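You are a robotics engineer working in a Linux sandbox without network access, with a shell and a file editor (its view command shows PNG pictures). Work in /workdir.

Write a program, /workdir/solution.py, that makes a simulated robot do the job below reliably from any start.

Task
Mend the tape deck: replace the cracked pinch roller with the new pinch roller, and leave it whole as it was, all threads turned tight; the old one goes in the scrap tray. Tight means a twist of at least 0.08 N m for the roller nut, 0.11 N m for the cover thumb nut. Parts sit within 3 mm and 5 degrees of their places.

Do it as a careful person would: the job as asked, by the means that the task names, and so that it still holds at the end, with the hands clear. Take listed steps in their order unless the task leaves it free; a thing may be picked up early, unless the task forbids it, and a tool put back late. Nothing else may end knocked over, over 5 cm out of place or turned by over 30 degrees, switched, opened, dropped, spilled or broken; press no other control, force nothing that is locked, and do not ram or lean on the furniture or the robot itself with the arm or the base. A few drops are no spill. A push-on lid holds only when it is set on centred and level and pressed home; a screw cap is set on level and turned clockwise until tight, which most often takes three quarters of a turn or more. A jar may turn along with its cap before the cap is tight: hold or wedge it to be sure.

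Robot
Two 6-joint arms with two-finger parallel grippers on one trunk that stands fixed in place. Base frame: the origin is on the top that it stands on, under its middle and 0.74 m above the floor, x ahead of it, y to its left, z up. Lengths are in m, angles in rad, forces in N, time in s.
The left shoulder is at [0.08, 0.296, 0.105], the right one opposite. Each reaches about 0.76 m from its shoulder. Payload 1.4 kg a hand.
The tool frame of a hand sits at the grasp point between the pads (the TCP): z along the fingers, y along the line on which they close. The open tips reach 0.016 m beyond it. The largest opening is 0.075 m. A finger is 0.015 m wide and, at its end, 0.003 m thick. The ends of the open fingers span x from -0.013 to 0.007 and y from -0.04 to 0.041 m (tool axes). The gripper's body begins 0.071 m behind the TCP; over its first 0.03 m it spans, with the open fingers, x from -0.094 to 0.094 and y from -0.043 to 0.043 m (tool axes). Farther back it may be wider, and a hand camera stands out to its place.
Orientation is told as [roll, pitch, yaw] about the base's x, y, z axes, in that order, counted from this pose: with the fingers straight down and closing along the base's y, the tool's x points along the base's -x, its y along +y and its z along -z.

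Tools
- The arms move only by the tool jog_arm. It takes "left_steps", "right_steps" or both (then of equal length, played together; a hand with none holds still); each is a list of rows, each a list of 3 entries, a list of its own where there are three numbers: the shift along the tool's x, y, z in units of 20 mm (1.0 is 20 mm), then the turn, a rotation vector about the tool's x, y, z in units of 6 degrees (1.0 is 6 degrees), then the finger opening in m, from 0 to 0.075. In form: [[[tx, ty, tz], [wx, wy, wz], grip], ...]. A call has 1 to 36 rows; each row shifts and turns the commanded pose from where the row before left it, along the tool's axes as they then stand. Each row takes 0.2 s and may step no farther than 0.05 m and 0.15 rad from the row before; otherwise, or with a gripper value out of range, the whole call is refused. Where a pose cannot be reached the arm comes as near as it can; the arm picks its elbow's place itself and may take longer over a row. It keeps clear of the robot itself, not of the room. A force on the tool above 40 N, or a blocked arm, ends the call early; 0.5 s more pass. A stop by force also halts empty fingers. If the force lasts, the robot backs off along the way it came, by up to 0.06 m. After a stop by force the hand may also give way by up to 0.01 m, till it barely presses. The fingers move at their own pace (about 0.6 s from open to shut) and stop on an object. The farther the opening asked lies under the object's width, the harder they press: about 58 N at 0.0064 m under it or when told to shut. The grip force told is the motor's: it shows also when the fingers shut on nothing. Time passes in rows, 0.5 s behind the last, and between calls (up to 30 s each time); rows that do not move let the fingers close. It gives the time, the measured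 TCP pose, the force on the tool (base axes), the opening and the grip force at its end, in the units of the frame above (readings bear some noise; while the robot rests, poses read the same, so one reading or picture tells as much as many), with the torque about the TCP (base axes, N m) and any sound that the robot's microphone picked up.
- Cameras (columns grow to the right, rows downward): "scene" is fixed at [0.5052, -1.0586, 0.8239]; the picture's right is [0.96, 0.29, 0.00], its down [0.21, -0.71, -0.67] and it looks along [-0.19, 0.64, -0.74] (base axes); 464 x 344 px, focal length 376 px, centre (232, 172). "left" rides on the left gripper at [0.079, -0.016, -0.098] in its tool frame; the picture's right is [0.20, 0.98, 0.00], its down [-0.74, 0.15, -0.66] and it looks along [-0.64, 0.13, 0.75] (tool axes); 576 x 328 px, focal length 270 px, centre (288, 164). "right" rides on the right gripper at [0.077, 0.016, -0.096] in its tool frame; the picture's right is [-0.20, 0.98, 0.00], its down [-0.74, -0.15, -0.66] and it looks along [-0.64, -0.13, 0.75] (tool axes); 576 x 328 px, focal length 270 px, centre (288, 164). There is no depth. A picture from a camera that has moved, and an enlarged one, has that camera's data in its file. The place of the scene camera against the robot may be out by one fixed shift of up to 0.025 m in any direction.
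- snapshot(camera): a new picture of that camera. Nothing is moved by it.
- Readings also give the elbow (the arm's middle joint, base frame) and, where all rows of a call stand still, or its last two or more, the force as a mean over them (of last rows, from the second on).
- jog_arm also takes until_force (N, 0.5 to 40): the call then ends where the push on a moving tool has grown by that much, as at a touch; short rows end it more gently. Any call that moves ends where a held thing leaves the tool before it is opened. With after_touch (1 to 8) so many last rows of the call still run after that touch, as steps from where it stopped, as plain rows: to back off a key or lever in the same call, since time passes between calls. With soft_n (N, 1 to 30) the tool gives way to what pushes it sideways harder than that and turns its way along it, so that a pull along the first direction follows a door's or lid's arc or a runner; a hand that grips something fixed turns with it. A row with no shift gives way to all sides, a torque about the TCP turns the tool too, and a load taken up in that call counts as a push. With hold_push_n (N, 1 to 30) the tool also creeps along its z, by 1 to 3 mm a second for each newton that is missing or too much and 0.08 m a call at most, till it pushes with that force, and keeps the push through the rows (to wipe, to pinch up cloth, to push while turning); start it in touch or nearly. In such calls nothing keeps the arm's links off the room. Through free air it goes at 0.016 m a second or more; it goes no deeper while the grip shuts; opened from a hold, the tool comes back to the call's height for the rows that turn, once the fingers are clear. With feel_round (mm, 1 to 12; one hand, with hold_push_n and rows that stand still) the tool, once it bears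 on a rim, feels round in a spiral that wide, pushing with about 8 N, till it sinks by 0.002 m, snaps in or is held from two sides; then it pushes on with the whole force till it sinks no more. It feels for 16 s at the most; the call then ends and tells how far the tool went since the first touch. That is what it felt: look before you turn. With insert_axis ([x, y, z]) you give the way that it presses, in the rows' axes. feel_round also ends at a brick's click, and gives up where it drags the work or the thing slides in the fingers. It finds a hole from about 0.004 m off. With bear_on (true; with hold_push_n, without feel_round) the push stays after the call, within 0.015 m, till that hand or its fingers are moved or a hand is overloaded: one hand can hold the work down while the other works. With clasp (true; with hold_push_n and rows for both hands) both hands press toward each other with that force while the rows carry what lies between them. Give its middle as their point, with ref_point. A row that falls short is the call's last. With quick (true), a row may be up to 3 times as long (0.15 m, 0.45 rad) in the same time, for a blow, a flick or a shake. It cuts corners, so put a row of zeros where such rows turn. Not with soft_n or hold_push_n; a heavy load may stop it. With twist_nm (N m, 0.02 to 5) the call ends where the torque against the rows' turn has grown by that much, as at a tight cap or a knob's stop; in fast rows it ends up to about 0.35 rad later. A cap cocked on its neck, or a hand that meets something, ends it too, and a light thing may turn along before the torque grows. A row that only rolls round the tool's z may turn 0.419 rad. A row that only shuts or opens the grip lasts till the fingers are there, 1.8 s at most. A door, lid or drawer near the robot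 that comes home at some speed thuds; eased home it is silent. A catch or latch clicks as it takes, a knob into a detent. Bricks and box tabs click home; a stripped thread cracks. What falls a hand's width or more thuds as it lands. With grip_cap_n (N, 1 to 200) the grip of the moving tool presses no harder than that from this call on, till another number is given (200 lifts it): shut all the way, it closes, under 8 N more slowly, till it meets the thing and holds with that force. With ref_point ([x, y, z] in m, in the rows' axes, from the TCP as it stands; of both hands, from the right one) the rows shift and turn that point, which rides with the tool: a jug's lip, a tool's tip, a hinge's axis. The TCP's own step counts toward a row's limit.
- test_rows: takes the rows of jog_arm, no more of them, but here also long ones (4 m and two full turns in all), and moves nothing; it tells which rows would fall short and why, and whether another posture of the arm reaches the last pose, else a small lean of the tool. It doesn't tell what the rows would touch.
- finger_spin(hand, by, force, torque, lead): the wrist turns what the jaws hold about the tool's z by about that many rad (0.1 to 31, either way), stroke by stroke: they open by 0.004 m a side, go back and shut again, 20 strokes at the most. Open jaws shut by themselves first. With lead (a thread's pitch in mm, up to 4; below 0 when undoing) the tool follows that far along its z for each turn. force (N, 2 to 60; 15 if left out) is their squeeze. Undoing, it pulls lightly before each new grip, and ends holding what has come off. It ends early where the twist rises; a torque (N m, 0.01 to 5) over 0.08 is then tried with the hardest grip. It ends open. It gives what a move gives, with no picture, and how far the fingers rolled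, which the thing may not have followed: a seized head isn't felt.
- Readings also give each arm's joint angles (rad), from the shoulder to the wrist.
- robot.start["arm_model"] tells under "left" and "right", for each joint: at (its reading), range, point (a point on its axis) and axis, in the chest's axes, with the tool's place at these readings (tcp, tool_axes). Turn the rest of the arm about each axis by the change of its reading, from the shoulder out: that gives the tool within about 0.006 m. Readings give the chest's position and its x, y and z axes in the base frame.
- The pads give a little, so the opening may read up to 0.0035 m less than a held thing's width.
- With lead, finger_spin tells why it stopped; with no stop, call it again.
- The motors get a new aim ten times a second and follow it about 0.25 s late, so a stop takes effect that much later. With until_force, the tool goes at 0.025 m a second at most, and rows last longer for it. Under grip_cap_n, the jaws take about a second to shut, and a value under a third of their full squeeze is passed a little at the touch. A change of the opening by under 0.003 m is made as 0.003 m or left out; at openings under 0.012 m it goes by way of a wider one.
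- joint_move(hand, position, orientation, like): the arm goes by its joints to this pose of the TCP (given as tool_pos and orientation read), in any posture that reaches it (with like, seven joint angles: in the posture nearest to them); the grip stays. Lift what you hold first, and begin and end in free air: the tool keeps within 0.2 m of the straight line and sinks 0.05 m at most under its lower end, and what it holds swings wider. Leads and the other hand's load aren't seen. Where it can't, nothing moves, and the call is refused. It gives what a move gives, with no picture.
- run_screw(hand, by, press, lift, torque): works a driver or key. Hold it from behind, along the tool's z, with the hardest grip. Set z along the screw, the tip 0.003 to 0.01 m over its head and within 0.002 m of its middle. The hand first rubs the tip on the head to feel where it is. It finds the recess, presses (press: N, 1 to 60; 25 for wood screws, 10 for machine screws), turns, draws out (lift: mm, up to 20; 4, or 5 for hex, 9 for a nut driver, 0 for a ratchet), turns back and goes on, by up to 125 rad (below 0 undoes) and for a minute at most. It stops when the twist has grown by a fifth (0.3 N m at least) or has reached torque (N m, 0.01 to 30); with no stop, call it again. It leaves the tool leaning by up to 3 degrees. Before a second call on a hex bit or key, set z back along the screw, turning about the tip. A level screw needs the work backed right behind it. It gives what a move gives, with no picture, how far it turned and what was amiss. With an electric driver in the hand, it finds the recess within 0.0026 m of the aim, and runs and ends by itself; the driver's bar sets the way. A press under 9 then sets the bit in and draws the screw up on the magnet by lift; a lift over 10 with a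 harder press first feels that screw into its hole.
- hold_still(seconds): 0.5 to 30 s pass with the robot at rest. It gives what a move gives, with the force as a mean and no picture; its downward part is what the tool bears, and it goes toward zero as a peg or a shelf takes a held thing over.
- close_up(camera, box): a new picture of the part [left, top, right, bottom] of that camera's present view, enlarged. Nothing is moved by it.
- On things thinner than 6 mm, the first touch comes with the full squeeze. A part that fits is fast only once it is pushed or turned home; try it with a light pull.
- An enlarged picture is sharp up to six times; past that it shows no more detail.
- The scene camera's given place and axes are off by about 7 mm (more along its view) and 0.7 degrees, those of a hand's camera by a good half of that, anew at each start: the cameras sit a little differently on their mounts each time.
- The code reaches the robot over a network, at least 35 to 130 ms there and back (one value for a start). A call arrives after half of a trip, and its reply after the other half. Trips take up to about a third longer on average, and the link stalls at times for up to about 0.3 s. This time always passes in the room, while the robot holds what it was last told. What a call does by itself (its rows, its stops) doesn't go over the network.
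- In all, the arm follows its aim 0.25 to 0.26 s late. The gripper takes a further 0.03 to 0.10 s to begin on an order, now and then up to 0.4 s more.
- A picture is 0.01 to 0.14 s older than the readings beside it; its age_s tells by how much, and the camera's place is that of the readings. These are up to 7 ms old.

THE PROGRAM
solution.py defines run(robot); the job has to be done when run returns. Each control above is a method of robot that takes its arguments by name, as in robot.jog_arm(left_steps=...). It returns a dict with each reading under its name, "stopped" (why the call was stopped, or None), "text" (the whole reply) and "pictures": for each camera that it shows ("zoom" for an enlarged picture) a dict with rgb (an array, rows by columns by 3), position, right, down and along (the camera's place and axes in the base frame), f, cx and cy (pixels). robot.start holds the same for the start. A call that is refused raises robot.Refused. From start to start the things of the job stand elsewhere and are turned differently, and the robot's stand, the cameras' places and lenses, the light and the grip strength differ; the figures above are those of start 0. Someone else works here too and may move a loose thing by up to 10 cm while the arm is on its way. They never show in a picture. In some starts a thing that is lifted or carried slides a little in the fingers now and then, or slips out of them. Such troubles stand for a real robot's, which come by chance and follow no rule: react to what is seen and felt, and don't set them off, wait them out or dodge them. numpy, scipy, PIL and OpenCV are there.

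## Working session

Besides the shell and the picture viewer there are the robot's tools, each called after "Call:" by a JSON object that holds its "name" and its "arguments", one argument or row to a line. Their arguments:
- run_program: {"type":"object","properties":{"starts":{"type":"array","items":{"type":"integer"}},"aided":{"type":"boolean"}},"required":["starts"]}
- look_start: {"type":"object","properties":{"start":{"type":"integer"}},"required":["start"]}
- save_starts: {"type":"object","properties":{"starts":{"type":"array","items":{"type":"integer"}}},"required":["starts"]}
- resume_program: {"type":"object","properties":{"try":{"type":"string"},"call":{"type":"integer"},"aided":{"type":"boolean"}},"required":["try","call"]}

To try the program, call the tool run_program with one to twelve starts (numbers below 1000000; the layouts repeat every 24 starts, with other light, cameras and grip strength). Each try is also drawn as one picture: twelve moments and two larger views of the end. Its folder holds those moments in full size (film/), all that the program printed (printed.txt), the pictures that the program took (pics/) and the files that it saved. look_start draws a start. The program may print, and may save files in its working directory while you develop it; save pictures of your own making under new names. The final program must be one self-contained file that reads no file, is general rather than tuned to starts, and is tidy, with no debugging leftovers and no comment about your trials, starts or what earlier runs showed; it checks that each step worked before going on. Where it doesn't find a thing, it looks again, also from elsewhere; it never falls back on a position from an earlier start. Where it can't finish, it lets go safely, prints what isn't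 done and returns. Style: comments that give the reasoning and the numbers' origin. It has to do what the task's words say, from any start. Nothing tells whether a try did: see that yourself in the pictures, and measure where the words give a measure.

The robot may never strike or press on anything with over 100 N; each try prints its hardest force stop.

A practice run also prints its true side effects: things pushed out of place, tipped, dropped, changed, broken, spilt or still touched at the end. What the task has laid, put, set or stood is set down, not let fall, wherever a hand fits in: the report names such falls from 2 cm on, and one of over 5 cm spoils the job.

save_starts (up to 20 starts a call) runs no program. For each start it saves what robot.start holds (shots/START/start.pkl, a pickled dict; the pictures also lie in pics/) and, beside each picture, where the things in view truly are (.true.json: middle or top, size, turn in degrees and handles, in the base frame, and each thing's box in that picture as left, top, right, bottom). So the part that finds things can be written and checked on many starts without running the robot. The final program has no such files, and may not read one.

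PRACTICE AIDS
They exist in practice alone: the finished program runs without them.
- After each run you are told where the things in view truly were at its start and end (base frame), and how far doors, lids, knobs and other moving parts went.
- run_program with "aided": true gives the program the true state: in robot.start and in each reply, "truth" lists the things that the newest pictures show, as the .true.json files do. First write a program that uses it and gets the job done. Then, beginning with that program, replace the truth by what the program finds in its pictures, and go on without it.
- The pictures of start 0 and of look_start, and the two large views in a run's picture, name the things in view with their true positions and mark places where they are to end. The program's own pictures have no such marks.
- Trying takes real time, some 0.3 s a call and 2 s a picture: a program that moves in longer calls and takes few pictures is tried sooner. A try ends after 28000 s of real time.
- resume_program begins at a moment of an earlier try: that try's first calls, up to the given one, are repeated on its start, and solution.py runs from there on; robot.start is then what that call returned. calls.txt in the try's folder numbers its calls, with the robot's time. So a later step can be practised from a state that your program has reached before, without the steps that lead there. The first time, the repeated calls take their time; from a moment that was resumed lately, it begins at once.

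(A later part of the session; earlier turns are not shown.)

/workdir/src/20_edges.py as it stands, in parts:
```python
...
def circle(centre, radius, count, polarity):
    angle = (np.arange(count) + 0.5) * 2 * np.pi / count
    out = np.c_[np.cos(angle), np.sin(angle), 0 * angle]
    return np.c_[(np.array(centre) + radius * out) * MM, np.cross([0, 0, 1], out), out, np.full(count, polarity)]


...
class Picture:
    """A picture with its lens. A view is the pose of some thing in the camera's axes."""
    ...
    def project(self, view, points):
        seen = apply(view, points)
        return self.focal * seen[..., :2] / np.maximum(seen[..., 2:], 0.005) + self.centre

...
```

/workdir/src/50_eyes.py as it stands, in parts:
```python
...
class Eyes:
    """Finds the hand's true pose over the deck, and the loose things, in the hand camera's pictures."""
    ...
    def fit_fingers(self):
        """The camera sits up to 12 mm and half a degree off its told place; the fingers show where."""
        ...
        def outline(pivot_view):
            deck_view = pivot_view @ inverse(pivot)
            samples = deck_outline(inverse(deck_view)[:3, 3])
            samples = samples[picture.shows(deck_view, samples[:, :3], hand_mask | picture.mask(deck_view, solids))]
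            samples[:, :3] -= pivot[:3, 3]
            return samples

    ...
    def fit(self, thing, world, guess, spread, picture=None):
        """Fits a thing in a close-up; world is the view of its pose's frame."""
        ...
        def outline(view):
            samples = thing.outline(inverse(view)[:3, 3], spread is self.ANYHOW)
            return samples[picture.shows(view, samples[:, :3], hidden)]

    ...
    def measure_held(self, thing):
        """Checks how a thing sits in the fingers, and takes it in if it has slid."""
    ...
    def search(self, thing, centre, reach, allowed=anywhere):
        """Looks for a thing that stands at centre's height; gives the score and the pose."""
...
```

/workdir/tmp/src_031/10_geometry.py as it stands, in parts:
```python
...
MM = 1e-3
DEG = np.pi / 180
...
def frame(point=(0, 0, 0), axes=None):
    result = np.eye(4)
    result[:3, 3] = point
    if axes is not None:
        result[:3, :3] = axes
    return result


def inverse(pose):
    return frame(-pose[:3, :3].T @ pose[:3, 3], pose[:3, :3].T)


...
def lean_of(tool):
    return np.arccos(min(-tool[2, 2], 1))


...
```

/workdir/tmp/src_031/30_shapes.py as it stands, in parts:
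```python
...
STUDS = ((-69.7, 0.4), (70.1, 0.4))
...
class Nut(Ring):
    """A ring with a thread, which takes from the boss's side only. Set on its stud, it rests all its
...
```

```bash
cd /workdir && cat src/30_shapes.py; sed -n 262,345p src/60_job.py; head -5 runs/032_start114/calls.txt | cut -c1-300; ls runs/032_start114
```

```text
# ---------------------------------------------------------------- shapes, in mm, measured from pictures
# Deck frame: the origin is on the table midway between the two cover studs, x runs along the
# cover from the supply side to the take-up side, y towards the reels, z up.

DECK_TOP = 68.5
REEL_TOP = 73.5
STUDS = ((-69.7, 0.4), (70.1, 0.4))
SPINDLE = (19.8, -3.9)
COVER_FOOT = 69


def deck_outline(eye):
    parts = [rectangle(-78.2, 78.2, -36.2, 36.9, DECK_TOP + 0.2, 5, 1),         # the dark plate
             line((-169, -46.6, DECK_TOP), (169, -46.6, DECK_TOP), (0, -1, 0), 50, 0),
             line((-169, 221.7, DECK_TOP), (169, 221.7, DECK_TOP), (0, 1, 0), 50, 0)]
    for side in (-1, 1):
        reel = circle((88 * side, 138, REEL_TOP), 43.55, 48, 1)
        reel[facing(reel, eye), 2] = DECK_TOP * MM      # its near side shows its foot
        parts += [reel, circle((140 * side, 30, 85.7), 11, 16, 0)]
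        if side * eye[0] < 169 * MM:                    # a wooden cheek, seen from the inside
            parts += [line((169.15 * side, -46, DECK_TOP), (169.15 * side, 221, DECK_TOP), (side, 0, 0), 40, -1),
                      line((181.4 * side, -46, 69.85), (181.4 * side, 221, 69.85), (side, 0, 0), 40, 1)]
    return np.vstack(parts)


# The deck's plan, for searching, and what stands on it and can hide its edges.
DECK_PLAN = np.vstack([rectangle(-181.4, 181.4, -46.6, 221.7, 0, 8, 0),
                       circle((-88, 138, 0), 43.55, 48, 0), circle((88, 138, 0), 43.55, 48, 0)])
DECK_SOLID = box(-182, 182, -47, 222, 0, 70)
FIXTURES = [drum(-70, 0, 5, 68, 123), drum(70, 0, 5, 68, 123), box(-51, -19, 0, 18, 68, 89),
            drum(20, 17, 3, 68, 91), drum(20, -4, 3, 68, 103)]
# The knobs and the reels' hubs look much like loose rings.
KNOBS = [drum(x * side, y, 12, 68, top) for side in (-1, 1) for x, y, top in ((140, 30, 86), (88, 138, 88))]
# The hand also keeps off the reels, the keys along the front, and the leaflet that leans behind the deck.
OBSTACLES = [DECK_SOLID, *FIXTURES, *KNOBS, drum(-88, 138, 45, 68, 74), drum(88, 138, 45, 68, 74),
             box(-170, 170, -62, -47, 0, 60),
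             np.vstack([box(-330, 330, 250, 500, 0, 1), box(-330, 330, 330, 500, 269, 270)])]


class Part:
    """A loose part. Its frame lies in the middle of its underside, and its heading is the hand's yaw
    when gripped. place is its pose in the deck frame; while it is carried, held is its pose in the
    tool frame. home is where it belongs. Coming down there it meets its pin at the height tip,
    and at the height clear it is free to go sideways. berth is its own free spot on the deck.
    It is askew if, after a fall, it does not stand upright on a known floor or on its pin."""
    berth_yaw = None

    def __init__(self, name, home, tip, clear, berth):
        self.name, self.home, self.tip, self.clear = name, np.array(home) * MM, tip * MM, clear * MM
        self.berth = np.r_[berth, DECK_TOP] * MM
        self.place, self.held, self.askew = level(self.home), None, False
        self.grip_across(self.width)

    def grip_across(self, span, gap=15 * MM):
        """Sets what the fingers close to, and how much wider they open."""
        self.span, self.opening = span, min(span + gap, WIDE)

    def on_pin(self):
        return np.linalg.norm(self.place[:2, 3] - self.home[:2]) < 4 * MM and not self.askew

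    def pin_heights(self):
        return np.linspace(self.home[2], max(self.tip - 2 * MM, self.rest), 4)

    def radius(self):
        return self.solid[:, 0].max()

    def overhangs_pin(self, pose):
        return np.linalg.norm(pose[:2, 3] - self.home[:2]) < self.radius()

    def corners(self):
        return apply(self.place, self.solid)


class Ring(Part):
    """A round part with a bore; radii are those of the circles on its top."""
    yaws = (0,)
    yaw_within = 4 * DEG
    BOSS = 0        # the height of a boss under it, which is 4 mm narrower all round

    def __init__(self, name, radii, height, home, tip, berth):
        self.width, self.height = 2 * radii[0] * MM, height * MM
        super().__init__(name, home, tip, tip + 6, berth)
        self.rest = self.home[2]
        self.middle = np.array([0, 0, height + self.BOSS]) / 2 * MM
        self.solid = drum(0, 0, radii[0] + 0.5, 0, height)

        def circles(z, *radii):
            return np.vstack([circle((0, 0, z), radius, int(4 * radius) + 12, 0) for radius in radii])

        self.face = circles(height, *radii)
        self.rims = circles(height, radii[0]), circles(self.BOSS, radii[0])
        self.underside = np.vstack([self.rims[1], circles(0, *radii[1:], *([radii[0] - 4] if self.BOSS else []))])

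    def outline(self, eye, whole):
        """Standing, its top tells its place best. Its whole outline is the face that shows, the near
        half of the other rim and the two flanks."""
        if not whole:
            return self.face
        grazing, aside = 0.15 * np.linalg.norm(eye), np.hypot(*eye[:2])
        top, bottom = (rim[facing(rim, eye)] for rim in self.rims)
        parts = [self.face if eye[2] > self.height + grazing else top, self.underside if eye[2] < -grazing else bottom]
        for side in (-1, 1) if aside > self.width else ():
            out = level((0, 0, 0), np.arctan2(eye[1], eye[0]) + side * np.arccos(self.width / 2 / aside))[:3, 0]
            ends = (out * self.width / 2 / MM + [0, 0, z] for z in (self.BOSS, self.height / MM))
            parts.append(line(*ends, out, int(0.8 * self.height / MM), 0))
        return np.vstack(parts)

    def lying(self, propped):
        """Its poses on a floor: upright, on edge and, where that differs, upside down; also those
        in between if it may be propped against something."""
        for tilt in np.array([0, 30, 55, 90, 125, 150, 180] if propped else [0, 90, 180]) * DEG:
            if tilt < 100 * DEG or self.BOSS:
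                sine, cosine = np.sin(tilt), np.cos(tilt)
                height = (self.width * sine + self.height * abs(cosine) + self.BOSS * MM * cosine) / 2
                for yaw in np.linspace(0, 2 * np.pi, max(round(24 * sine), 1), endpoint=False):
                    yield level((0, 0, height), yaw) @ frame(axes=turn([0, tilt, 0])) @ frame(-self.middle)


class Nut(Ring):
    """A ring with a thread, which takes from the boss's side only. Set on its stud, it rests all its
    turns above its seat. twist is what the task calls tight (N m)."""
    TURNS, BOSS = 6, 3

    def __init__(self, name, radii, height, home, tip, berth, pitch, twist):
        super().__init__(name, radii, height, home, tip, berth)
        self.pitch, self.twist = pitch * MM, twist
        self.rest += self.TURNS * self.pitch


class Cover(Part):
    """The head cover. It is hollow: its top plate meets the studs' tips."""
    width, height, rest = 56 * MM, 41 * MM, COVER_FOOT * MM
    berth_yaw = 90 * DEG        # between the reels
    yaws = np.arange(0, 180, 2) * DEG
    yaw_within = 0.5 * DEG      # 0.6 mm at the studs
    middle = np.array([0, 0, 12.8]) * MM    # held low, so that the hand can lift it over the studs without leaning
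    label, rim = rectangle(-52.1, 52.1, -12.2, 12.2, 42.1, 3, -1), rectangle(-86, 86, -28, 28, 41, 5, 0)
    face = np.vstack([label, rim])
    solid = box(-86, 86, -28, 28, 0, 42)

    def __init__(self):
        super().__init__('head cover', (*np.mean(STUDS, axis=0), COVER_FOOT), 85, 146, (0, 132))

    def outline(self, eye, _whole):
        holes = [circle((x, 0, 41), 3.5, 12, 0) for x in (-70, 70)]
        return np.vstack([self.label, self.rim[~facing(self.rim, eye)], *holes])

    def top(self):
        """The middle of its label."""
        return apply(self.place, (0, 0, 42 * MM))

    def lying(self, propped):
        """It may come to rest on something, tilted about the middle of its top."""
        for turns in product((0, -15, 15, -30, 30), (0, -7, 7, -14, 14, -21, 21), (0, -4, 4)):
            yield frame((0, 0, self.height), turn(np.array(turns) * DEG)) @ frame((0, 0, -self.height))


# The scrap tray, 130 by 100 mm: points that are red, and a band round it that is not.
TRAY_FLOOR = 4 * MM
TRAY_INSIDE = np.stack(np.meshgrid(np.linspace(-60, 60, 16), np.linspace(-45, 45, 12), [0]), -1).reshape(-1, 3) * MM
TRAY_AROUND = np.vstack([rectangle(-65 - d, 65 + d, -50 - d, 50 + d, 0, 6, 0)[:, :3] for d in (10, 18)])

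# A finger's outline in the tool frame, y counted from its inner face: the outer edge
# from the tip upwards, and the inner face's edge across the tip and up its far side.
FINGER_OUTER = np.array([(6.8, 2.76, 16.2), (6.86, 7.71, -12.0), (6.88, 23.29, -49.5)])
FINGER_INNER = np.array([(6.22, 0.07, 15.46), (-4.14, 0.07, 15.62), (-15.7, 0.07, 2.85), (-36.6, 0, -21.7)])
FINGER_ROOT = np.array([(8, 26, -58), (8, 0, -58), (-50, 0, -40)])


def finger_outline(opening):
    parts = []
    for side in (-1, 1):
        outer, inner = ((p + [0, opening / 2 / MM, 0]) * [1, side, 1] for p in (FINGER_OUTER, FINGER_INNER))
        parts += [line(outer[0], outer[1], (0, side, 0), 20, 1), line(outer[1], outer[2], (0, side, 0), 16, 1)]
        if side < 0 or opening > 0.042:                 # else the camera is behind that inner face
            parts += [line(inner[0], inner[1], (0, -side, 0), 8, 1), line(inner[1], inner[2], (0, -side, 0), 14, 1)]
        parts.append(line(0.9 * outer[0] + 0.1 * inner[0], 0.4 * outer[0] + 0.6 * inner[0], (0.3, 0, 1), 3, 1))
    return np.vstack(parts)


def hand_solids(opening):
    solids = [box(-50, 12, -70, 70, -75, -57)]
    for side in (-1, 1):
        for corners in (np.vstack([FINGER_OUTER[:2], FINGER_INNER]),
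                        np.vstack([FINGER_OUTER[1:], FINGER_INNER[2:], FINGER_ROOT])):
            solids.append((corners * MM + [0, opening / 2, 0]) * [1, side, 1])
    return solids


def hand_bodies(opening):
    """For keeping them clear: the fingers, which widen and thicken from their tips, the
    gripper's body, its camera and the wrist."""
    half = opening / 2 / MM
    cuts = [box(back, 7, half, half + thick, z, z)
            for z, back, thick in ((16, -4, 3), (-12, -29, 9), (-40, -52, 22), (-58, -52, 27))]
    fingers = [np.vstack(part) * [1, side, 1] for part in (cuts[:2], cuts[1:]) for side in (-1, 1)]
    side = max(45, half + 27)
    return [*fingers, box(-62, 10, -side, side, -75, -56), box(-94, 10, -45, 45, -101, -68),
            box(62, 96, 0, 32, -115, -80), drum(-44, 0, 45, -260, -100)]
            with suppress(Cramped):
                best = self.choose(poses, ring, ring.corners()[:, 2].min(), lambda pose: self.short_of(ring, pose))
                return next(way for way, pose in zip(ways, poses) if pose is best)
        raise Cramped(f'the hand has no room at the {ring.name}')

    def reach_for(self, thing):
        """Brings the open fingers round a thing."""
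        yaw, lean = self.choose_grip(thing)
        self.travel(self.short_of(thing, self.grasp(thing, yaw, lean)), thing.opening)
        self.eyes.look(refit=True)
        self.sight(thing)
        if thing is self.cover:
            yaw, lean = self.choose_grip(thing)
        if not thing.askew:
            thing.place = level(thing.place[:3, 3], yaw)
        target = self.grasp(thing, yaw, lean)
        above = self.short_of(thing, target, 2 * MM)
        if thing.opening < thing.span + 10 * MM:
            self.move(above, pace=0.008)
            self.settle(above, 0.7 * MM, 2 * thing.yaw_within)
        self.move(above, target, pace=0.008)
        if thing.place[2, 3] > 0.05:        # on the table the deck is too far to tell the pose better
            self.eyes.look()
        self.settle(target, 0.7 * MM, 2 * thing.yaw_within)
        show(self.arm, 'at ' + thing.name, target)  # DEV

    def settle(self, target, within, yaw_within):
        self.arm.trim(target, within=within, yaw_within=yaw_within)
        if np.linalg.norm((self.arm.pose() - target)[:3, 3]) > 4 * MM:
            self.give_way(target)

    def close_on(self, thing, force=25):
        self.arm.set_grip(0, grip_cap_n=force)
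        self.check_grip(thing)

    def check_grip(self, thing):
        if abs(self.arm.opening - thing.span) > 3.5 * MM:
            self.arm.set_grip(thing.opening)
            raise Lost(f'the {thing.name} is lost')

    def take(self, thing):
        """Grips a thing and notes how it sits in the hand, while it still stands level."""
        if isinstance(thing, Nut) and thing.on_pin():
            return self.unscrew(thing)
        self.reach_for(thing)
        self.close_on(thing)
        if thing.place[2, 3] > 0.05:
            self.eyes.look()
        else:
            self.eyes.picture = self.eyes.snapshot()
        tool = self.arm.pose()
        # The fingers have centred it between them.
        thing.place[:2, 3] -= tool[:2, 1] * apply(inverse(tool) @ thing.place, thing.middle)[1]
        self.eyes.measure(thing, thing.place)
        thing.grip_across(thing.span)
        thing.held, self.carried = inverse(self.arm.pose()) @ thing.place, thing
        show(self.arm, 'holds', None, 'held', thing.held[:3, 3] / MM)  # DEV

    def holding_at(self, point, yaw):
        """The tool's pose that holds the carried thing level on the point."""
        return level(point, yaw) @ inverse(self.carried.held)

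    def slide(self, height, pace=2.5 * MM):
        """Moves the carried thing straight along its pin; gives the height that its underside got to."""
        here = self.eyes.pose_of(self.carried)
        self.move(self.holding_at((*here[:2, 3], height), heading(here)), slack=1, pace=pace, dither=0.7)
        show(self.arm, 'slid', None, (self.eyes.pose_of(self.carried)[:3, 3] - (*here[:2, 3], height)) / MM)  # DEV
        return self.eyes.pose_of(self.carried)[2, 3]

    def draw_off(self):
        """Lifts the carried thing off its pin, if that is under it."""
        thing = self.carried
        for _ in range(4):
            pose = self.eyes.pose_of(thing)
            if not thing.overhangs_pin(pose) or pose[2, 3] > thing.clear - 4 * MM:
                return
            self.slide(thing.clear, pace=(5 if thing is self.cover else 2.5) * MM)
        self.release()
        raise Lost(f'the {thing.name} sticks on its pin')

    # ------------------------------------------------------------ putting

    def let_go(self):
        thing = self.carried
1 1.4 s jog_arm
2 1.5 s snapshot
3 5.6 s jog_arm
4 5.7 s snapshot
5 5.8 s close_up
calls.txt
film
film.png
pics
printed.txt
solution.py
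```

```bash
cd /workdir && cat dev/harness.py | head -60; cat > tmp/t46.py <<'E'
"""offline: held fit in given zoom pictures"""
import sys,json,glob,cv2,numpy as np,pickle
src=''.join(open(f).read() for f in sorted(glob.glob('src/[0-6]*.py')))
exec(src)
def log(*a): print(*[np.round(x,1) if isinstance(x,np.ndarray) else x for x in a])
run='runs/032_start114/pics/'
def load(n):
    f=glob.glob(run+'%03d_*.png'%n)[0];d=json.load(open(f[:-3]+'json'));d['rgb']=cv2.imread(f)[...,::-1].copy();return Picture(d)
st=pickle.load(open('shots/114/start.pkl','rb'))
class A: opening=0.075
class R: start=st
e=Eyes(R,A,None,None)
e.snapshot=lambda camera='right':load(4)
e.close_up=lambda *a:load(5)
A.opening=float(sys.argv[1])
e.fit_fingers()
A.opening=0.0215
nut=Nut('right thumb nut', (11.0, 2.7), 13, (*STUDS[1], 110), 123, (66, 64), 0.8, 0.11)
nut.held=frame((0,0,0.0152),np.diag([-1,1,-1.]))
ims=[]
for n in map(int,sys.argv[2:]):
    p=load(n);e.enlarge=lambda *a:p;e.picture=p
    print('--',n)
    if not ims:
        f=e.fit(nut,e.tool_view,nut.held,[3*MM,3*MM,3*MM,.1*DEG,.1*DEG,1*DEG]);nut.held=f.pose
    e.measure_held(nut)
    print('held',(nut.held[:3,3]/MM).round(2),round(lean_of(inverse(nut.held))/DEG,1))
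    f=e.fit(nut,e.tool_view,nut.held,e.ANYHOW)
    im=cv2.resize((255*(p.rgb[...,::-1]/255)**.6).astype(np.uint8),None,fx=1.5,fy=1.5)
    for pose,c in ((nut.held,(0,255,0)),(f.pose,(0,0,255))):
        v=e.tool_view@pose
        for q in p.project(v,nut.outline(inverse(v)[:3,3],True)[:,:3]): cv2.circle(im,tuple(((q+.5)*1.5).astype(int).tolist()),1,c,-1)
    ims.append(im[:,150:700])
while len(ims)%3: ims.append(0*ims[0])
cv2.imwrite('tmp/a.png',np.vstack([np.hstack(ims[i:i+3]) for i in range(0,len(ims),3)]))
E
grep -n "^WIDE" src/*.py; ls shots | tr '\n' ' '
```

```text
# ======== dev harness
import pickle, time, traceback
np.set_printoptions(precision=1, suppress=True, linewidth=250)
OUT=open('trace.txt','w')
class Rec:
    def __init__(s,r): s.r=r;s.start=r.start;s.Refused=r.Refused;s.log=[('start',{},r.start)];s.t=0;s.base=0
    def __getattr__(s,name):
        def f(**k):
            r=getattr(s.r,name)(**k);s.t=r.get('time',s.t)
            s.log.append((name,k,dict(r,state=JOB and (JOB.hand.arm.pose(),JOB.hand.eyes.tool_view,JOB.hand.arm.opening))))
            ex={a:v for a,v in r.items() if not a.startswith(('left_','right_','chest','text','pictures','truth','time','right joints allow','taken','stopped in','stops so')) and v is not None and name not in('close_up','test_rows')}
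            if ex: log('   !!',name,str(ex)[:250])
            return r
        return f
    def save(s): pickle.dump(s.log,open('log.pkl','wb'))
REC=None;JOB=None;T0=time.time()
def truth(robot,key='nut'):
    for n,k,r in robot.log[::-1]:
        if 'truth' in r: return [(t['name'][:9],t['centre'],t['yaw'],t['tilt']) for t in r['truth'] if key in t['name'] and 'centre' in t]
def log(*a): print(f'[{REC.base+len(REC.log)-1} {REC.t:.0f}s]',*a,file=OUT,flush=True)
def show(arm,tag,target=None,*more):
    P=arm.pose();r=arm.reading
    tilt=np.degrees(turn_vector(P[:3,:3]@upright((0,0,0),yaw_of(P))[:3,:3].T))[:2]
    log(tag,*(('p',P[:3,3]*1e3) if target is None else('err',difference(P,target)[:3]*1e3)),'yaw %.1f'%np.degrees(yaw_of(P)),'tilt',tilt,'F',*r['right_ft_force'],'M',*r['right_moment'],'w %.1f'%(arm.opening*1e3),r['right_grip_force'],*more)
import io
class Pick(pickle.Pickler):
    def persistent_id(s,o):
        if o is REC: return 'robot'
        if isinstance(o,type) and o.__name__ in CLASSES: return o.__name__
class Unpick(pickle.Unpickler):
    def persistent_load(s,p): return REC if p=='robot' else globals()[p]
CLASSES='Job Arm Eyes Kinematics Ring Cover Nut Hand Picture'.split()
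def savestate(name,job):
    with open(name+'.pkl','wb') as f: Pick(f).dump((job,REC.base+len(REC.log)-1))
    log('STATE',name,'real %.0f'%(time.time()-T0))
def loadstate(f):
    global JOB
    JOB,REC.base=Unpick(open('/workdir/runs/'+f+'.pkl','rb')).load();return JOB
def fresh(robot):
    global JOB
    JOB=Job(robot);return JOB
def dosteps(job,a=0,b=99):
    for i,(name,step) in list(enumerate(job.steps()))[a:b]:
        log('=====',i,name);step();savestate('s%d'%i,job)
def run(robot):
    global REC
    REC=Rec(robot)
    try: main(REC)
    except Exception:
        log(traceback.format_exc()[-900:]);print('EXC',traceback.format_exc().splitlines()[-1])
    finally: REC.save()
src/10_geometry.py:25:WIDE = 0.075        # the gripper's largest opening
0 1 10 11 12 13 14 15 17 18 19 2 20 21 22 23 3 4 5 6 7 8 9 
```

Call:
{"name": "save_starts", "arguments": {
  "starts": [114]
}}

```text
shots/114: start.pkl, pics/000_scene.true.json, pics/000_right.true.json, pics/000_left.true.json
```

```bash
cd /workdir && python3 tmp/t46.py 0.075 675 681 684 689 984 1016
```

```text
fingers 1.00 [  84.    17.  -100.6]
-- 675
  fit right thumb nut 0.98 59/78 [ 1.2  0.  16.5] d [1.2 0.  1.3] [-0.  0.  0.] 
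  fit right thumb nut 0.98 59/78 [ 1.2  0.  16.5] d [-0.  0.  0.] [-0.  0.  0.] 
held [ 1.2   0.03 16.5 ] 0.0
  fit right thumb nut 0.98 79/78 [ 1.6  0.2 16.1] d [ 0.4  0.2 -0.4] [-0.4  0.4  0. ] tilt 179
-- 681
  fit right thumb nut 0.47 28/78 [ 4.6  0.7 16.6] d [3.4 0.7 0.1] [-0.  0. -0.] 
  fit right thumb nut 0.97 58/78 [ 2.9  0.3 19.4] d [1.7 0.2 2.9] [-0.   2.2  0. ] 
held [ 2.92  0.26 19.35] 2.2
  fit right thumb nut 0.94 79/78 [ 2.1  0.1 20.3] d [-0.8 -0.1  0.9] [ 0.  -0.7 -0.6] tilt 178
-- 684
  fit right thumb nut 0.93 56/78 [ 2.9  0.3 19.4] d [-0.1  0.   0. ] [-0.   0.   0.1] 
held [ 2.87  0.28 19.37] 2.2
  fit right thumb nut 0.89 76/78 [ 2.2  0.3 20.1] d [-0.6  0.   0.7] [-0.5 -0.5 -0. ] tilt 178
-- 689
  fit right thumb nut 0.95 57/78 [ 2.8  0.3 19.4] d [-0.  0.  0.] [-0.  0.  0.] 
held [ 2.84  0.3  19.37] 2.2
  fit right thumb nut 0.85 71/78 [ 2.   0.3 20.2] d [-0.8 -0.   0.9] [-0.5 -0.7  0.1] tilt 178
-- 984
  fit right thumb nut 0.90 54/78 [ 3.3  0.3 19.4] d [0.4 0.  0. ] [ 0.  0. -0.] 
held [ 3.28  0.33 19.41] 2.3
  fit right thumb nut 0.90 76/78 [ 2.7  0.  20.3] d [-0.6 -0.3  0.9] [ 0.7  0.7 -0. ] tilt 177
-- 1016
  fit right thumb nut 0.30 18/78 [ 4.8  0.6 19.4] d [ 1.5  0.3 -0. ] [ 0. -0. -0.] 
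  fit right thumb nut 0.30 18/78 [ 4.3  0.5 19.7] d [1.  0.2 0.3] [ 0.  -1.4 -0. ] 
  fit right thumb nut 0.44 26/78 [ 1.7  0.8 13.4] d [-1.6  0.4 -2. ] [0.  1.  0.1] 
  fit right thumb nut 0.50 29/78 [ 2.5  1.  13.4] d [-0.8  0.7 -2. ] [ 0.1 -2.1  0.2] 
  fit right thumb nut 0.57 33/78 [ 2.5  0.6 14.8] d [-0.7  0.3 -0.6] [ 0.  -0.2  0. ] 
  fit right thumb nut 0.97 57/78 [ 2.7  0.4 15.4] d [-0.6  0.1 -0. ] [ 0.   0.5 -0. ] 
  fit right thumb nut 0.98 58/78 [ 3.2  0.5 15. ] d [-0.1  0.2 -0.4] [ 0.  -6.6 -0. ] 
  fit right thumb nut 0.98 58/78 [ 3.6  0.6 14.6] d [ 0.3  0.2 -0.8] [  0.  -13.8  -0. ] 
  fit right thumb nut 0.31 18/78 [ 2.7  0.2 15. ] d [-0.5 -0.1 -0.4] [ 0.  -2.4 -0. ] 
  fit right thumb nut 0.18 11/78 [ 2.2  0.4 18.9] d [-1.1  0.  -0.5] [0.  1.3 0. ] 
  fit right thumb nut 0.27 16/78 [ 1.6  0.7 19.7] d [-1.7  0.4  0.3] [0.  2.9 0.1] 
  fit right thumb nut 0.23 14/78 [ 2.6  0.6 19.5] d [-0.6  0.3  0.1] [ 0.  -1.8  0. ] 
  fit right thumb nut 0.30 18/78 [ 4.3  0.5 19.7] d [1.  0.2 0.3] [ 0.  -1.4 -0. ] 
  fit right thumb nut 0.97 58/78 [ 1.9  0.3 16.4] d [-1.4 -0.  -3. ] [-0.  -7.6  0. ] 
  fit right thumb nut 0.97 57/78 [ 2.3  0.4 16. ] d [-1.   0.  -3.4] [  0.  -14.7  -0. ] 
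  fit right thumb nut 0.30 18/78 [ 3.3  0.1 17.7] d [ 0.  -0.2 -1.7] [-0.  -3.9  0.1] 
  fit right thumb nut 0.21 14/78 [ 4.4  0.  23.9] d [ 1.1 -0.3  0.5] [-0.   0.7 -0.1] 
  fit right thumb nut 0.15 9/78 [ 2.   0.4 22.9] d [-1.3  0.1 -0.5] [0.  2.6 0. ] 
  fit right thumb nut 0.29 18/78 [ 2.6  0.4 24.7] d [-0.7  0.   1.3] [ 0.   7.4 -0. ] 
  fit right thumb nut 0.26 16/78 [ 3.3  0.4 24.2] d [0.  0.1 0.8] [ 0.   0.6 -0. ] 
  fit right thumb nut 0.23 14/78 [ 2.8  0.4 23.7] d [-0.5  0.1  0.2] [-0.   1.2  0. ] 
  fit right thumb nut 0.34 21/78 [ 3.2  0.6 24.2] d [-0.   0.3  0.8] [ 0.   3.1 -0.1] 
  fit right thumb nut 0.33 21/78 [ 3.7  0.5 23.9] d [0.4 0.1 0.5] [ 0.  -3.9 -0.1] 
  fit right thumb nut 0.20 14/78 [ 2.8  0.5 27.6] d [-0.5  0.1  0.1] [0.  0.6 0.1] 
  fit right thumb nut 0.20 14/78 [ 3.7  0.3 28.2] d [ 0.4 -0.1  0.8] [-0.   1.3 -0. ] 
  fit right thumb nut 0.30 21/78 [ 5.1  0.1 28.3] d [ 1.9 -0.2  0.9] [-0.  -0.2 -0. ] 
  fit right thumb nut 0.29 18/78 [ 2.2  0.2 26.3] d [-1.1 -0.1 -1.1] [-0.   1.2  0. ] 
  fit right thumb nut 0.35 23/78 [ 4.   0.2 28.2] d [ 0.7 -0.1  0.8] [-0.   2.1  0. ] 
  fit right thumb nut 0.38 25/78 [ 5.1  0.2 28.6] d [ 1.8 -0.1  1.2] [-0.  -1.5  0.1] 
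  fit right thumb nut 0.21 14/78 [ 3.2  0.6 28.1] d [-0.   0.2  0.7] [ 0.   3.  -0.2] 
  fit right thumb nut 0.23 15/78 [ 3.3  0.2 30.5] d [ 0.1 -0.1 -0.9] [-0.  0. -0.] 
  fit right thumb nut 0.30 22/78 [ 2.1  0.2 30.7] d [-1.2 -0.1 -0.7] [-0.   2.1 -0. ] 
  fit right thumb nut 0.28 21/78 [ 3.2  0.2 30.7] d [-0.1 -0.1 -0.7] [-0.  -1.4 -0. ] 
  fit right thumb nut 0.22 16/78 [ 3.3  0.3 31.4] d [-0. -0. -0.] [-0.  1.  0.] 
  fit right thumb nut 0.33 22/78 [ 2.9 -0.1 30.4] d [-0.3 -0.4 -1. ] [-0.   3.   0.1] 
  fit right thumb nut 0.38 26/78 [ 3.9  0.  30.4] d [ 0.6 -0.3 -1.1] [-0.  -2.   0.1] 
  fit right thumb nut 0.34 23/78 [ 4.7 -0.2 30.1] d [ 1.4 -0.5 -1.3] [-0.1 -4.8  0.3] 
  fit right thumb nut 0.27 16/78 [ 4.2  0.3 36.3] d [ 0.9 -0.1  0.9] [-0.  -0.3 -0. ] 
  fit right thumb nut 0.34 21/78 [ 5.3  0.1 36.8] d [ 2.  -0.2  1.4] [-0.   0.5 -0.1] 
  fit right thumb nut 0.34 25/78 [ 2.6  0.6 36.1] d [-0.7  0.2  0.7] [0.  2.6 0. ] 
  fit right thumb nut 0.31 23/78 [ 3.5  0.5 36.5] d [0.2 0.1 1.1] [ 0.  -0.4  0. ] 
  fit right thumb nut 0.21 15/78 [ 3.5  0.3 36.1] d [0.2 0.  0.7] [ 0.   1.1 -0. ] 
  fit right thumb nut 0.26 18/78 [ 1.7  0.2 34. ] d [-1.6 -0.2 -1.4] [-0.1 -2.1  0.2] 
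  fit right thumb nut 0.41 28/78 [ 3.9  0.7 36.8] d [0.6 0.3 1.4] [-0.   5.8  0. ] 
  fit right thumb nut 0.33 20/78 [ 3.   0.1 38.9] d [-0.3 -0.2 -0.5] [-0.   0.7 -0.1] 
  fit right thumb nut 0.33 20/78 [ 3.5  0.8 39.5] d [0.2 0.5 0.1] [ 0.  -1.5  0.1] 
  fit right thumb nut 0.31 20/78 [ 4.3  0.6 40.7] d [1.  0.3 1.3] [0.  0.8 0. ] 
  fit right thumb nut 0.35 26/78 [ 2.2  0.3 39.8] d [-1.1 -0.   0.4] [-0.   3.7  0. ] 
  fit right thumb nut 0.32 24/78 [ 3.2  0.3 38.9] d [-0.1 -0.  -0.5] [-0.  -2.5  0. ] 
  fit right thumb nut 0.26 19/78 [ 4.7  0.4 39.9] d [1.4 0.  0.5] [-0.   0.4  0. ] 
  fit right thumb nut 0.40 27/78 [ 2.4  0.4 38.9] d [-0.9  0.  -0.5] [ 0.   2.2 -0. ] 
held [ 3.17  0.5  15.01] 3.6
  fit right thumb nut 0.93 74/78 [ 1.3  0.1 16.8] d [-1.9 -0.4  1.8] [ 0.8 -2.1  2.9] tilt 178
```

View /workdir/tmp/a.png

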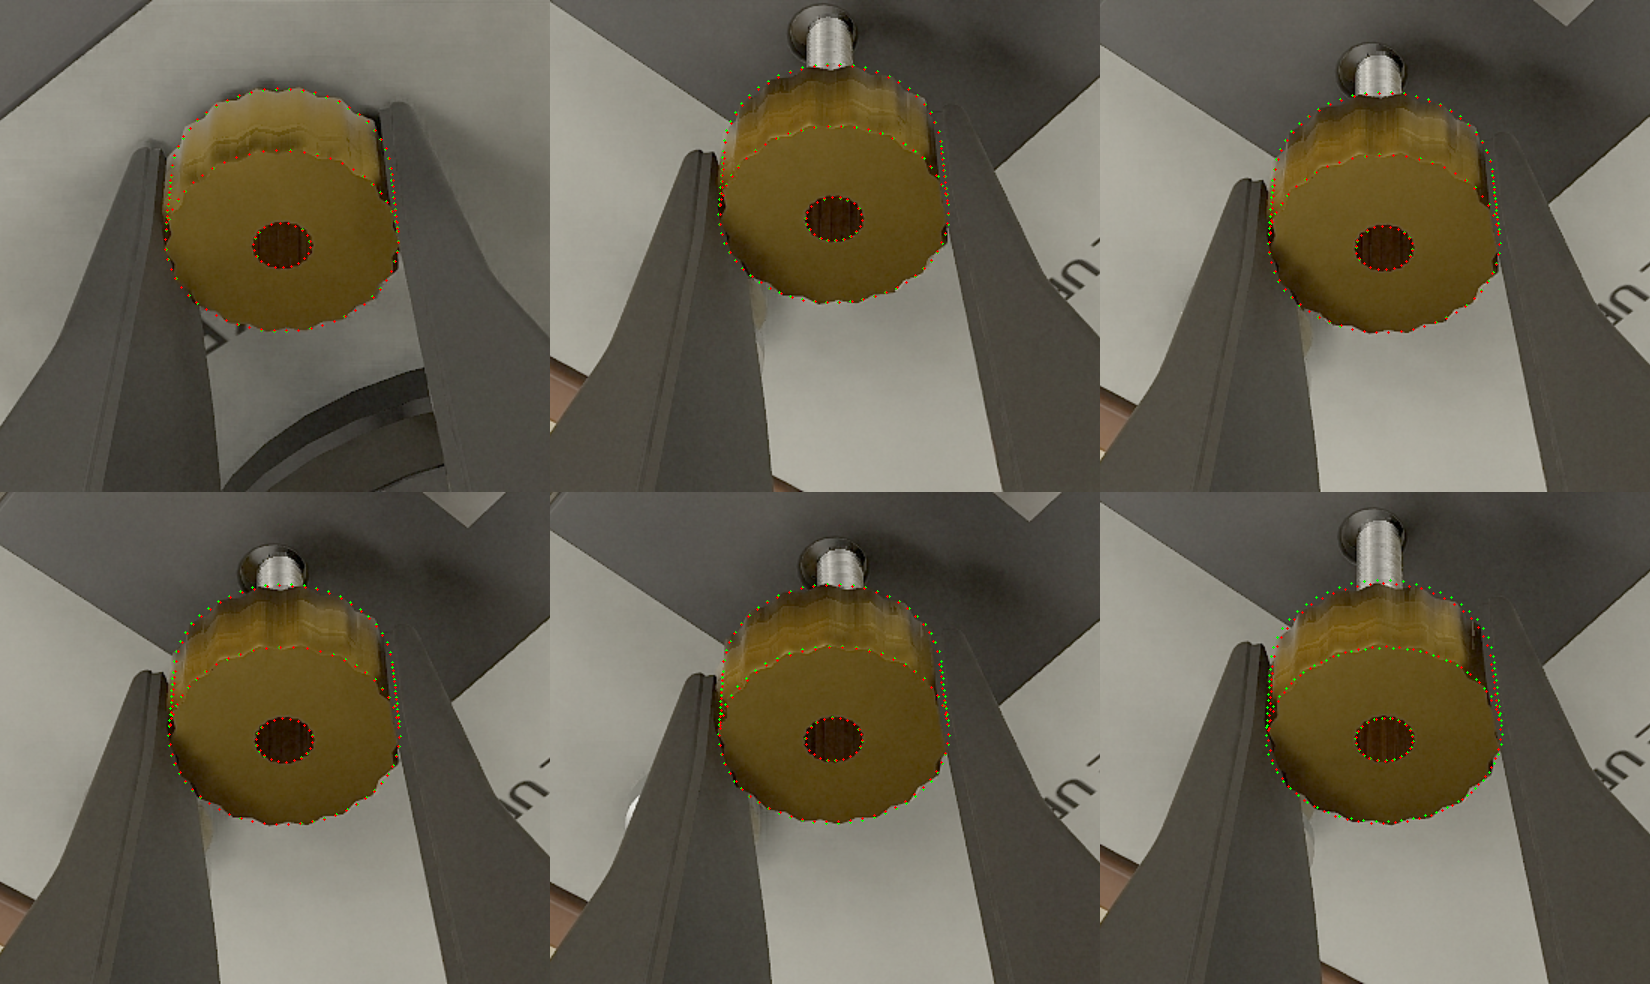

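```bash
cd /workdir; python3 - <<'E'
import glob,re
n=0
for f in sorted(glob.glob('runs/0[12]*_start*/trace.txt')):
    L=open(f).read().splitlines()
    for i,l in enumerate(L):
        m=re.search(r'fit (.*?) (\d\.\d\d) \d+/\d+ \[\s*(\S+)\s+(\S+)\s+(\S+)\s*\] d \[\s*(\S+)\s+(\S+)\s+(\S+)\s*\] \[\s*(\S+)\s+(\S+)\s+(\S+)\s*\]',l)
        if not m: continue
        v=[float(x) for x in m.groups()[1:]]
        if abs(v[1])<12 and abs(v[2])<3 and 5<v[3]<40 and v[0]>.8 and abs(v[6])>1.5 and i+1<len(L) and ' fit ' not in L[i+1] and ' fit ' in L[i-1] and ' fit ' not in L[i-2]:
            nxt=[x.split(']',1)[1].strip()[:6]+x[x.rfind('['):] for x in L[i+1:i+60] if 'sunk' in x or 'down' in x or 'slid' in x][:3]
            print(f[5:-10],l[:110],nxt);n+=1
print(n)
E
```

```text
  File "<stdin>", line 10, in <module>
IndexError: list index out of range
```

```bash
cd /workdir && python3 - <<'E'
import glob,re
n=0
for f in sorted(glob.glob('runs/0[12]*_start*/trace.txt')):
    L=open(f).read().splitlines()
    for i,l in enumerate(L):
        m=re.search(r'fit (.*?) (\d\.\d\d) \d+/\d+ \[\s*(\S+)\s+(\S+)\s+(\S+)\s*\] d \[\s*(\S+)\s+(\S+)\s+(\S+)\s*\] \[\s*(\S+)\s+(\S+)\s+(\S+)\s*\]',l)
        if not m: continue
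        v=[float(x) for x in m.groups()[1:]]
        if abs(v[1])<12 and abs(v[2])<3 and 5<v[3]<40 and v[0]>.7 and abs(v[6])>1.2 and i+1<len(L) and ' fit ' not in L[i+1] and ' fit ' in L[i-1] and ' fit ' not in L[i-2]:
            nxt=[x.split(']',1)[-1].strip()[:5]+x[x.rfind('['):] for x in L[i+1:i+70] if '] sunk' in x or '] down' in x or '] slid' in x][:4]
            print(f[5:-10],re.sub(r'\s+',' ',l)[:110],re.sub(r'\s+',' ',str(nxt)));n+=1
print(n)
E
```

```text
016_start20 [75 156s] fit left thumb nut 0.90 53/78 [ 1.4 -0. 18.1] d [ 0.5 -0.5 -1.3] [-0. -1.4 -0. ] ['down [ 1.1 -0.1 -1.1]']
016_start5 [83 160s] fit left thumb nut 0.95 56/78 [ 1.9 0. 16.1] d [ 0.2 -0.2 -1.8] [-0. 0.5 0. ] ['down [0.5 1.1 0.3]']
017_start2 [238 473s] fit roller nut 0.91 61/83 [-0.7 -0. 18.8] d [-0.2 -0.1 -1.6] [-0. 0.1 -0. ] ['down [2.6 0.5 0.2]', 'slid [0.6 0.7 0.4]', 'down [-0.7 -1.9 7. ]']
021_start19 [164 351s] fit right thumb nut 0.92 57/78 [ 0.9 -0. 21.9] d [ 2. -0.1 1.3] [-0. -0.2 0. ] ['down [ 2.3 1.8 -1.4]', 'slid [ 1.9 0.8 -0.1]', 'down [ 1.9 3.5 -1.5]']
021_start20 [246 536s] fit roller nut 0.85 60/83 [ 0.6 -0.3 19. ] d [0.4 2. 1.7] [ 0.1 -1.2 0. ] ['down [ 3.4 0.6 -1.9]', 'slid [ 2.4 -0.3 0. ]', 'down [ 5.1 -0.1 -0.6]', 'slid [ 2.4 0.5 -0.5]']
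023_start15 [217 482s] fit roller nut 0.90 63/83 [-0.8 -0.4 18.8] d [0.7 0.8 1.5] [ 0. -0.3 0. ] ['down [-0.5 -0. -1.7]', 'slid [0.1 0.1 0.1]', 'down [ 2. -0.1 0.1]', 'slid [1. 0.7 1.4]']
023_start3 [208 487s] fit roller nut 0.97 69/83 [ 0.4 -0.4 18.5] d [0. 1.2 1.5] [ 0.1 -0.5 0. ] ['down [ 0.1 -0.8 -1.8]', 'slid [-0.5 -0.4 -1.2]', 'down [ 0.9 0.2 -0.1]', 'slid [ 0.7 -0.1 2.1]']
025_start24 [79 172s] fit left thumb nut 0.95 57/78 [ 1. -0.3 18.2] d [0.2 1.1 1.3] [ 0.1 -0.6 0. ] ['down [-0.1 0.8 -1.2]', 'slid [-0.4 0.5 -1.3]', 'down [-0.4 0.2 -1.2]', 'slid [-0.4 -0.9 -2.1]']
025_start30 [258 526s] fit roller nut 0.77 51/83 [-1.4 -0.6 19.4] d [0.1 0.8 1.3] [ 0. -0.3 0. ] ['down [ 0.9 0.4 -2.2]', 'slid [ 1.3 -0. 1.7]', 'down [2.9 2.8 0.6]', 'slid [0.7 0.7 2.6]']
025_start44 [148 328s] fit right thumb nut 0.87 54/78 [-0.6 -0.5 18.5] d [-0. 1.2 1.3] [ 0.1 -1.3 0. ] ['down [-0.1 0.4 -1.4]', 'slid [-0.2 0.3 -1.3]', 'down [-0.6 1.3 -1.4]', 'slid [-1.3 -0.2 -4.5]']
025_start52 [248 524s] fit roller nut 0.94 68/83 [-1.2 -0.5 19.3] d [-0.5 0.8 1.8] [ 0. -0.9 0. ] ['down [ 0.8 1.3 -2.2]', 'slid [-2.6 -1.3 -0. ]', 'down [ 0.6 1.4 -0.4]', 'slid [-1. 0.8 1.8]']
026_start45 [222 483s] fit roller nut 0.88 61/83 [-1.1 -0.4 18.8] d [-0.2 1.6 1.6] [ 0.1 -0.9 0. ] ['down [ 0.3 1.1 -1.9]', 'slid [-0.6 -0.2 0.2]', 'down [ 0.5 0.9 -0.1]', 'slid [0.2 0.8 1.1]']
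026_start61 [146 317s] fit right thumb nut 0.92 58/78 [-0.2 -0.6 18.2] d [-0.2 1.2 1.5] [ 0.1 -1.4 0. ] ['down [-0.8 0.5 -3. ]', 'slid [ 0.2 0.3 -1.2]', 'down [-1.3 2.1 -1.3]', 'down [ 0.1 0.6 -2.2]']
026_start61 [230 493s] fit roller nut 0.85 57/83 [-1.4 -0.6 20. ] d [-0.3 1. 1.6] [ 0.1 -1.3 0. ] ['down [ 0.1 0.6 -2.2]', 'slid [0.6 0.1 0.1]', 'down [ 1. 0.4 -0.4]', 'slid [-0.1 -0.1 1.3]']
026_start70 [149 331s] fit right thumb nut 0.92 57/78 [-1.6 -0.5 18.7] d [-0.6 1.6 1.3] [ 0.1 -1.1 0. ] ['down [-0.5 1.9 -1.5]', 'slid [-0.9 -0.6 -3.3]', 'down [-0.5 0.7 -1.1]', 'down [ 0.7 0.2 -1.1]']
027_start82 [156 325s] fit right thumb nut 0.88 56/78 [-1. -0.8 18.3] d [-1.4 1.9 1.7] [ 0.2 -1.7 0. ] ['down [-0.9 -0.3 -2.1]', 'slid [1.3 0.4 0.1]', 'down [ 0.4 0.3 -0.7]']
027_start82 [252 530s] fit roller nut 0.87 58/83 [-1.4 -0.6 20.6] d [-0.3 1.2 1.9] [ 0.1 -1.5 0. ] ['down [-0.6 -0.1 -2.9]', 'slid [-0.5 -0.5 0.8]', 'down [-0.3 0.5 -0.5]', 'slid [0.3 0.9 1.1]']
027_start87 [87 184s] fit left thumb nut 0.97 58/78 [ 0.9 -0.4 19.3] d [1.3 1. 1.8] [ 0. -0.9 0. ] ['down [-0.3 0.2 -0.8]', 'slid [-1. 0. -3.2]']
029_start5 [250 508s] fit roller nut 0.75 54/83 [-0.7 -0.5 19.6] d [-0.1 1.5 1.3] [ 0.1 -1. 0. ]  ['down [ 2.3 0.8 -2.5]', 'slid [-0.3 -0.2 2.1]', 'down [2.6 1.5 0.2]']
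029_start6 [158 330s] fit right thumb nut 0.89 57/78 [-1.7 -0.7 19.2] d [-0.8 1. 1.5] [ 0.1 -0.9 0. ]  ['down [ 1.1 1.4 -2. ]', 'slid [0.7 0.1 1.5]', 'down [ 0.3 0.8 -1.3]', 'down [ 2. 1.6 -1.9]']
029_start9 [240 509s] fit roller nut 0.87 59/83 [ 0.8 -0.3 17.8] d [0.9 1. 1.3] [ 0.1 -0.8 0. ]  ['down [ 0.9 -0.9 -1.7]', 'slid [-0.6 -0.1 2.2]', 'down [ 1.3 0.1 -0.4]']
21
```

```bash
cd /workdir && python3 - <<'E'
import glob,re,numpy as np
first=[];rest=[]
for f in sorted(glob.glob('runs/0[23]*_start*/trace.txt')):
    c=[re.search(r'caught (\d+) (\S+) (\d+) (.*)',l) for l in open(f) if 'caught' in l]
    if not c: continue
    first.append((float(c[0][2]),int(c[0][3]),int(c[0][1]),f[5:-10]))
    rest+=[(float(m[2]),int(m[3]),int(m[1]),m[4],f[5:-10]) for m in c[1:]]
print(len(first),sorted(first)[:12]);print(sorted(first,key=lambda x:x[1])[:6]);print(sorted(first,key=lambda x:-x[2])[:6])
print(len(rest));[print(x) for x in sorted(rest)[:14]]
E
```

```text
87 [(0.82, 140, 0, '027_start82'), (0.84, 132, 15, '027_start94'), (0.84, 137, 0, '030_start15'), (0.84, 140, 2, '029_start10'), (0.84, 156, 15, '025_start58'), (0.85, 133, 0, '023_start15'), (0.85, 139, 0, '023_start0'), (0.85, 156, 14, '026_start60'), (0.86, 130, 21, '021_start5'), (0.86, 143, 1, '033_start202'), (0.86, 153, 1, '029_start12'), (0.86, 162, 0, '023_start1')]
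[(0.98, 109, 0, '033_start201'), (0.9, 123, 6, '026_start35'), (0.92, 123, 0, '029_start7'), (0.91, 126, 6, '025_start35'), (0.89, 127, 0, '025_start44'), (0.91, 129, 0, '023_start11')]
[(0.98, 194, 133, '027_start80'), (0.91, 137, 105, '033_start209'), (0.93, 148, 40, '020_start19'), (0.93, 143, 40, '021_start19'), (0.93, 138, 40, '022_start19'), (0.93, 138, 40, '023_start19')]
316
(0.8, 108, 23, '[ 3.3 -2.2 -3.5]', '029_start8')
(0.8, 110, 0, '[ 2.2 -2.2 -0.3]', '026_start43')
(0.84, 110, 0, '[ 3.  -2.1 -2.3]', '021_start8')
(0.87, 128, 0, '[-0.2 -0.7  1.1]', '033_start210')
(0.88, 129, 0, '[ 1.  -0.8  1.7]', '029_start7')
(0.88, 233, 0, '[ 0.1  0.9 -0.8]', '033_start210')
(0.89, 123, 0, '[ 0.9 -0.9  1. ]', '033_start202')
(0.89, 123, 0, '[ 1.7 -0.6  0.8]', '023_start5')
(0.89, 125, 0, '[ 1.8 -1.5  1.1]', '030_start5')
(0.89, 129, 0, '[ 1.6 -1.2  0. ]', '027_start82')
(0.9, 129, 0, '[ 1.3 -1.1  1.6]', '027_start77')
(0.91, 122, 0, '[ 1.7 -1.7  0.9]', '021_start20')
(0.91, 126, 0, '[ 1.1 -0.9  0.9]', '033_start204')
(0.91, 126, 0, '[ 1.7 -2.1  0.6]', '026_start60')
```

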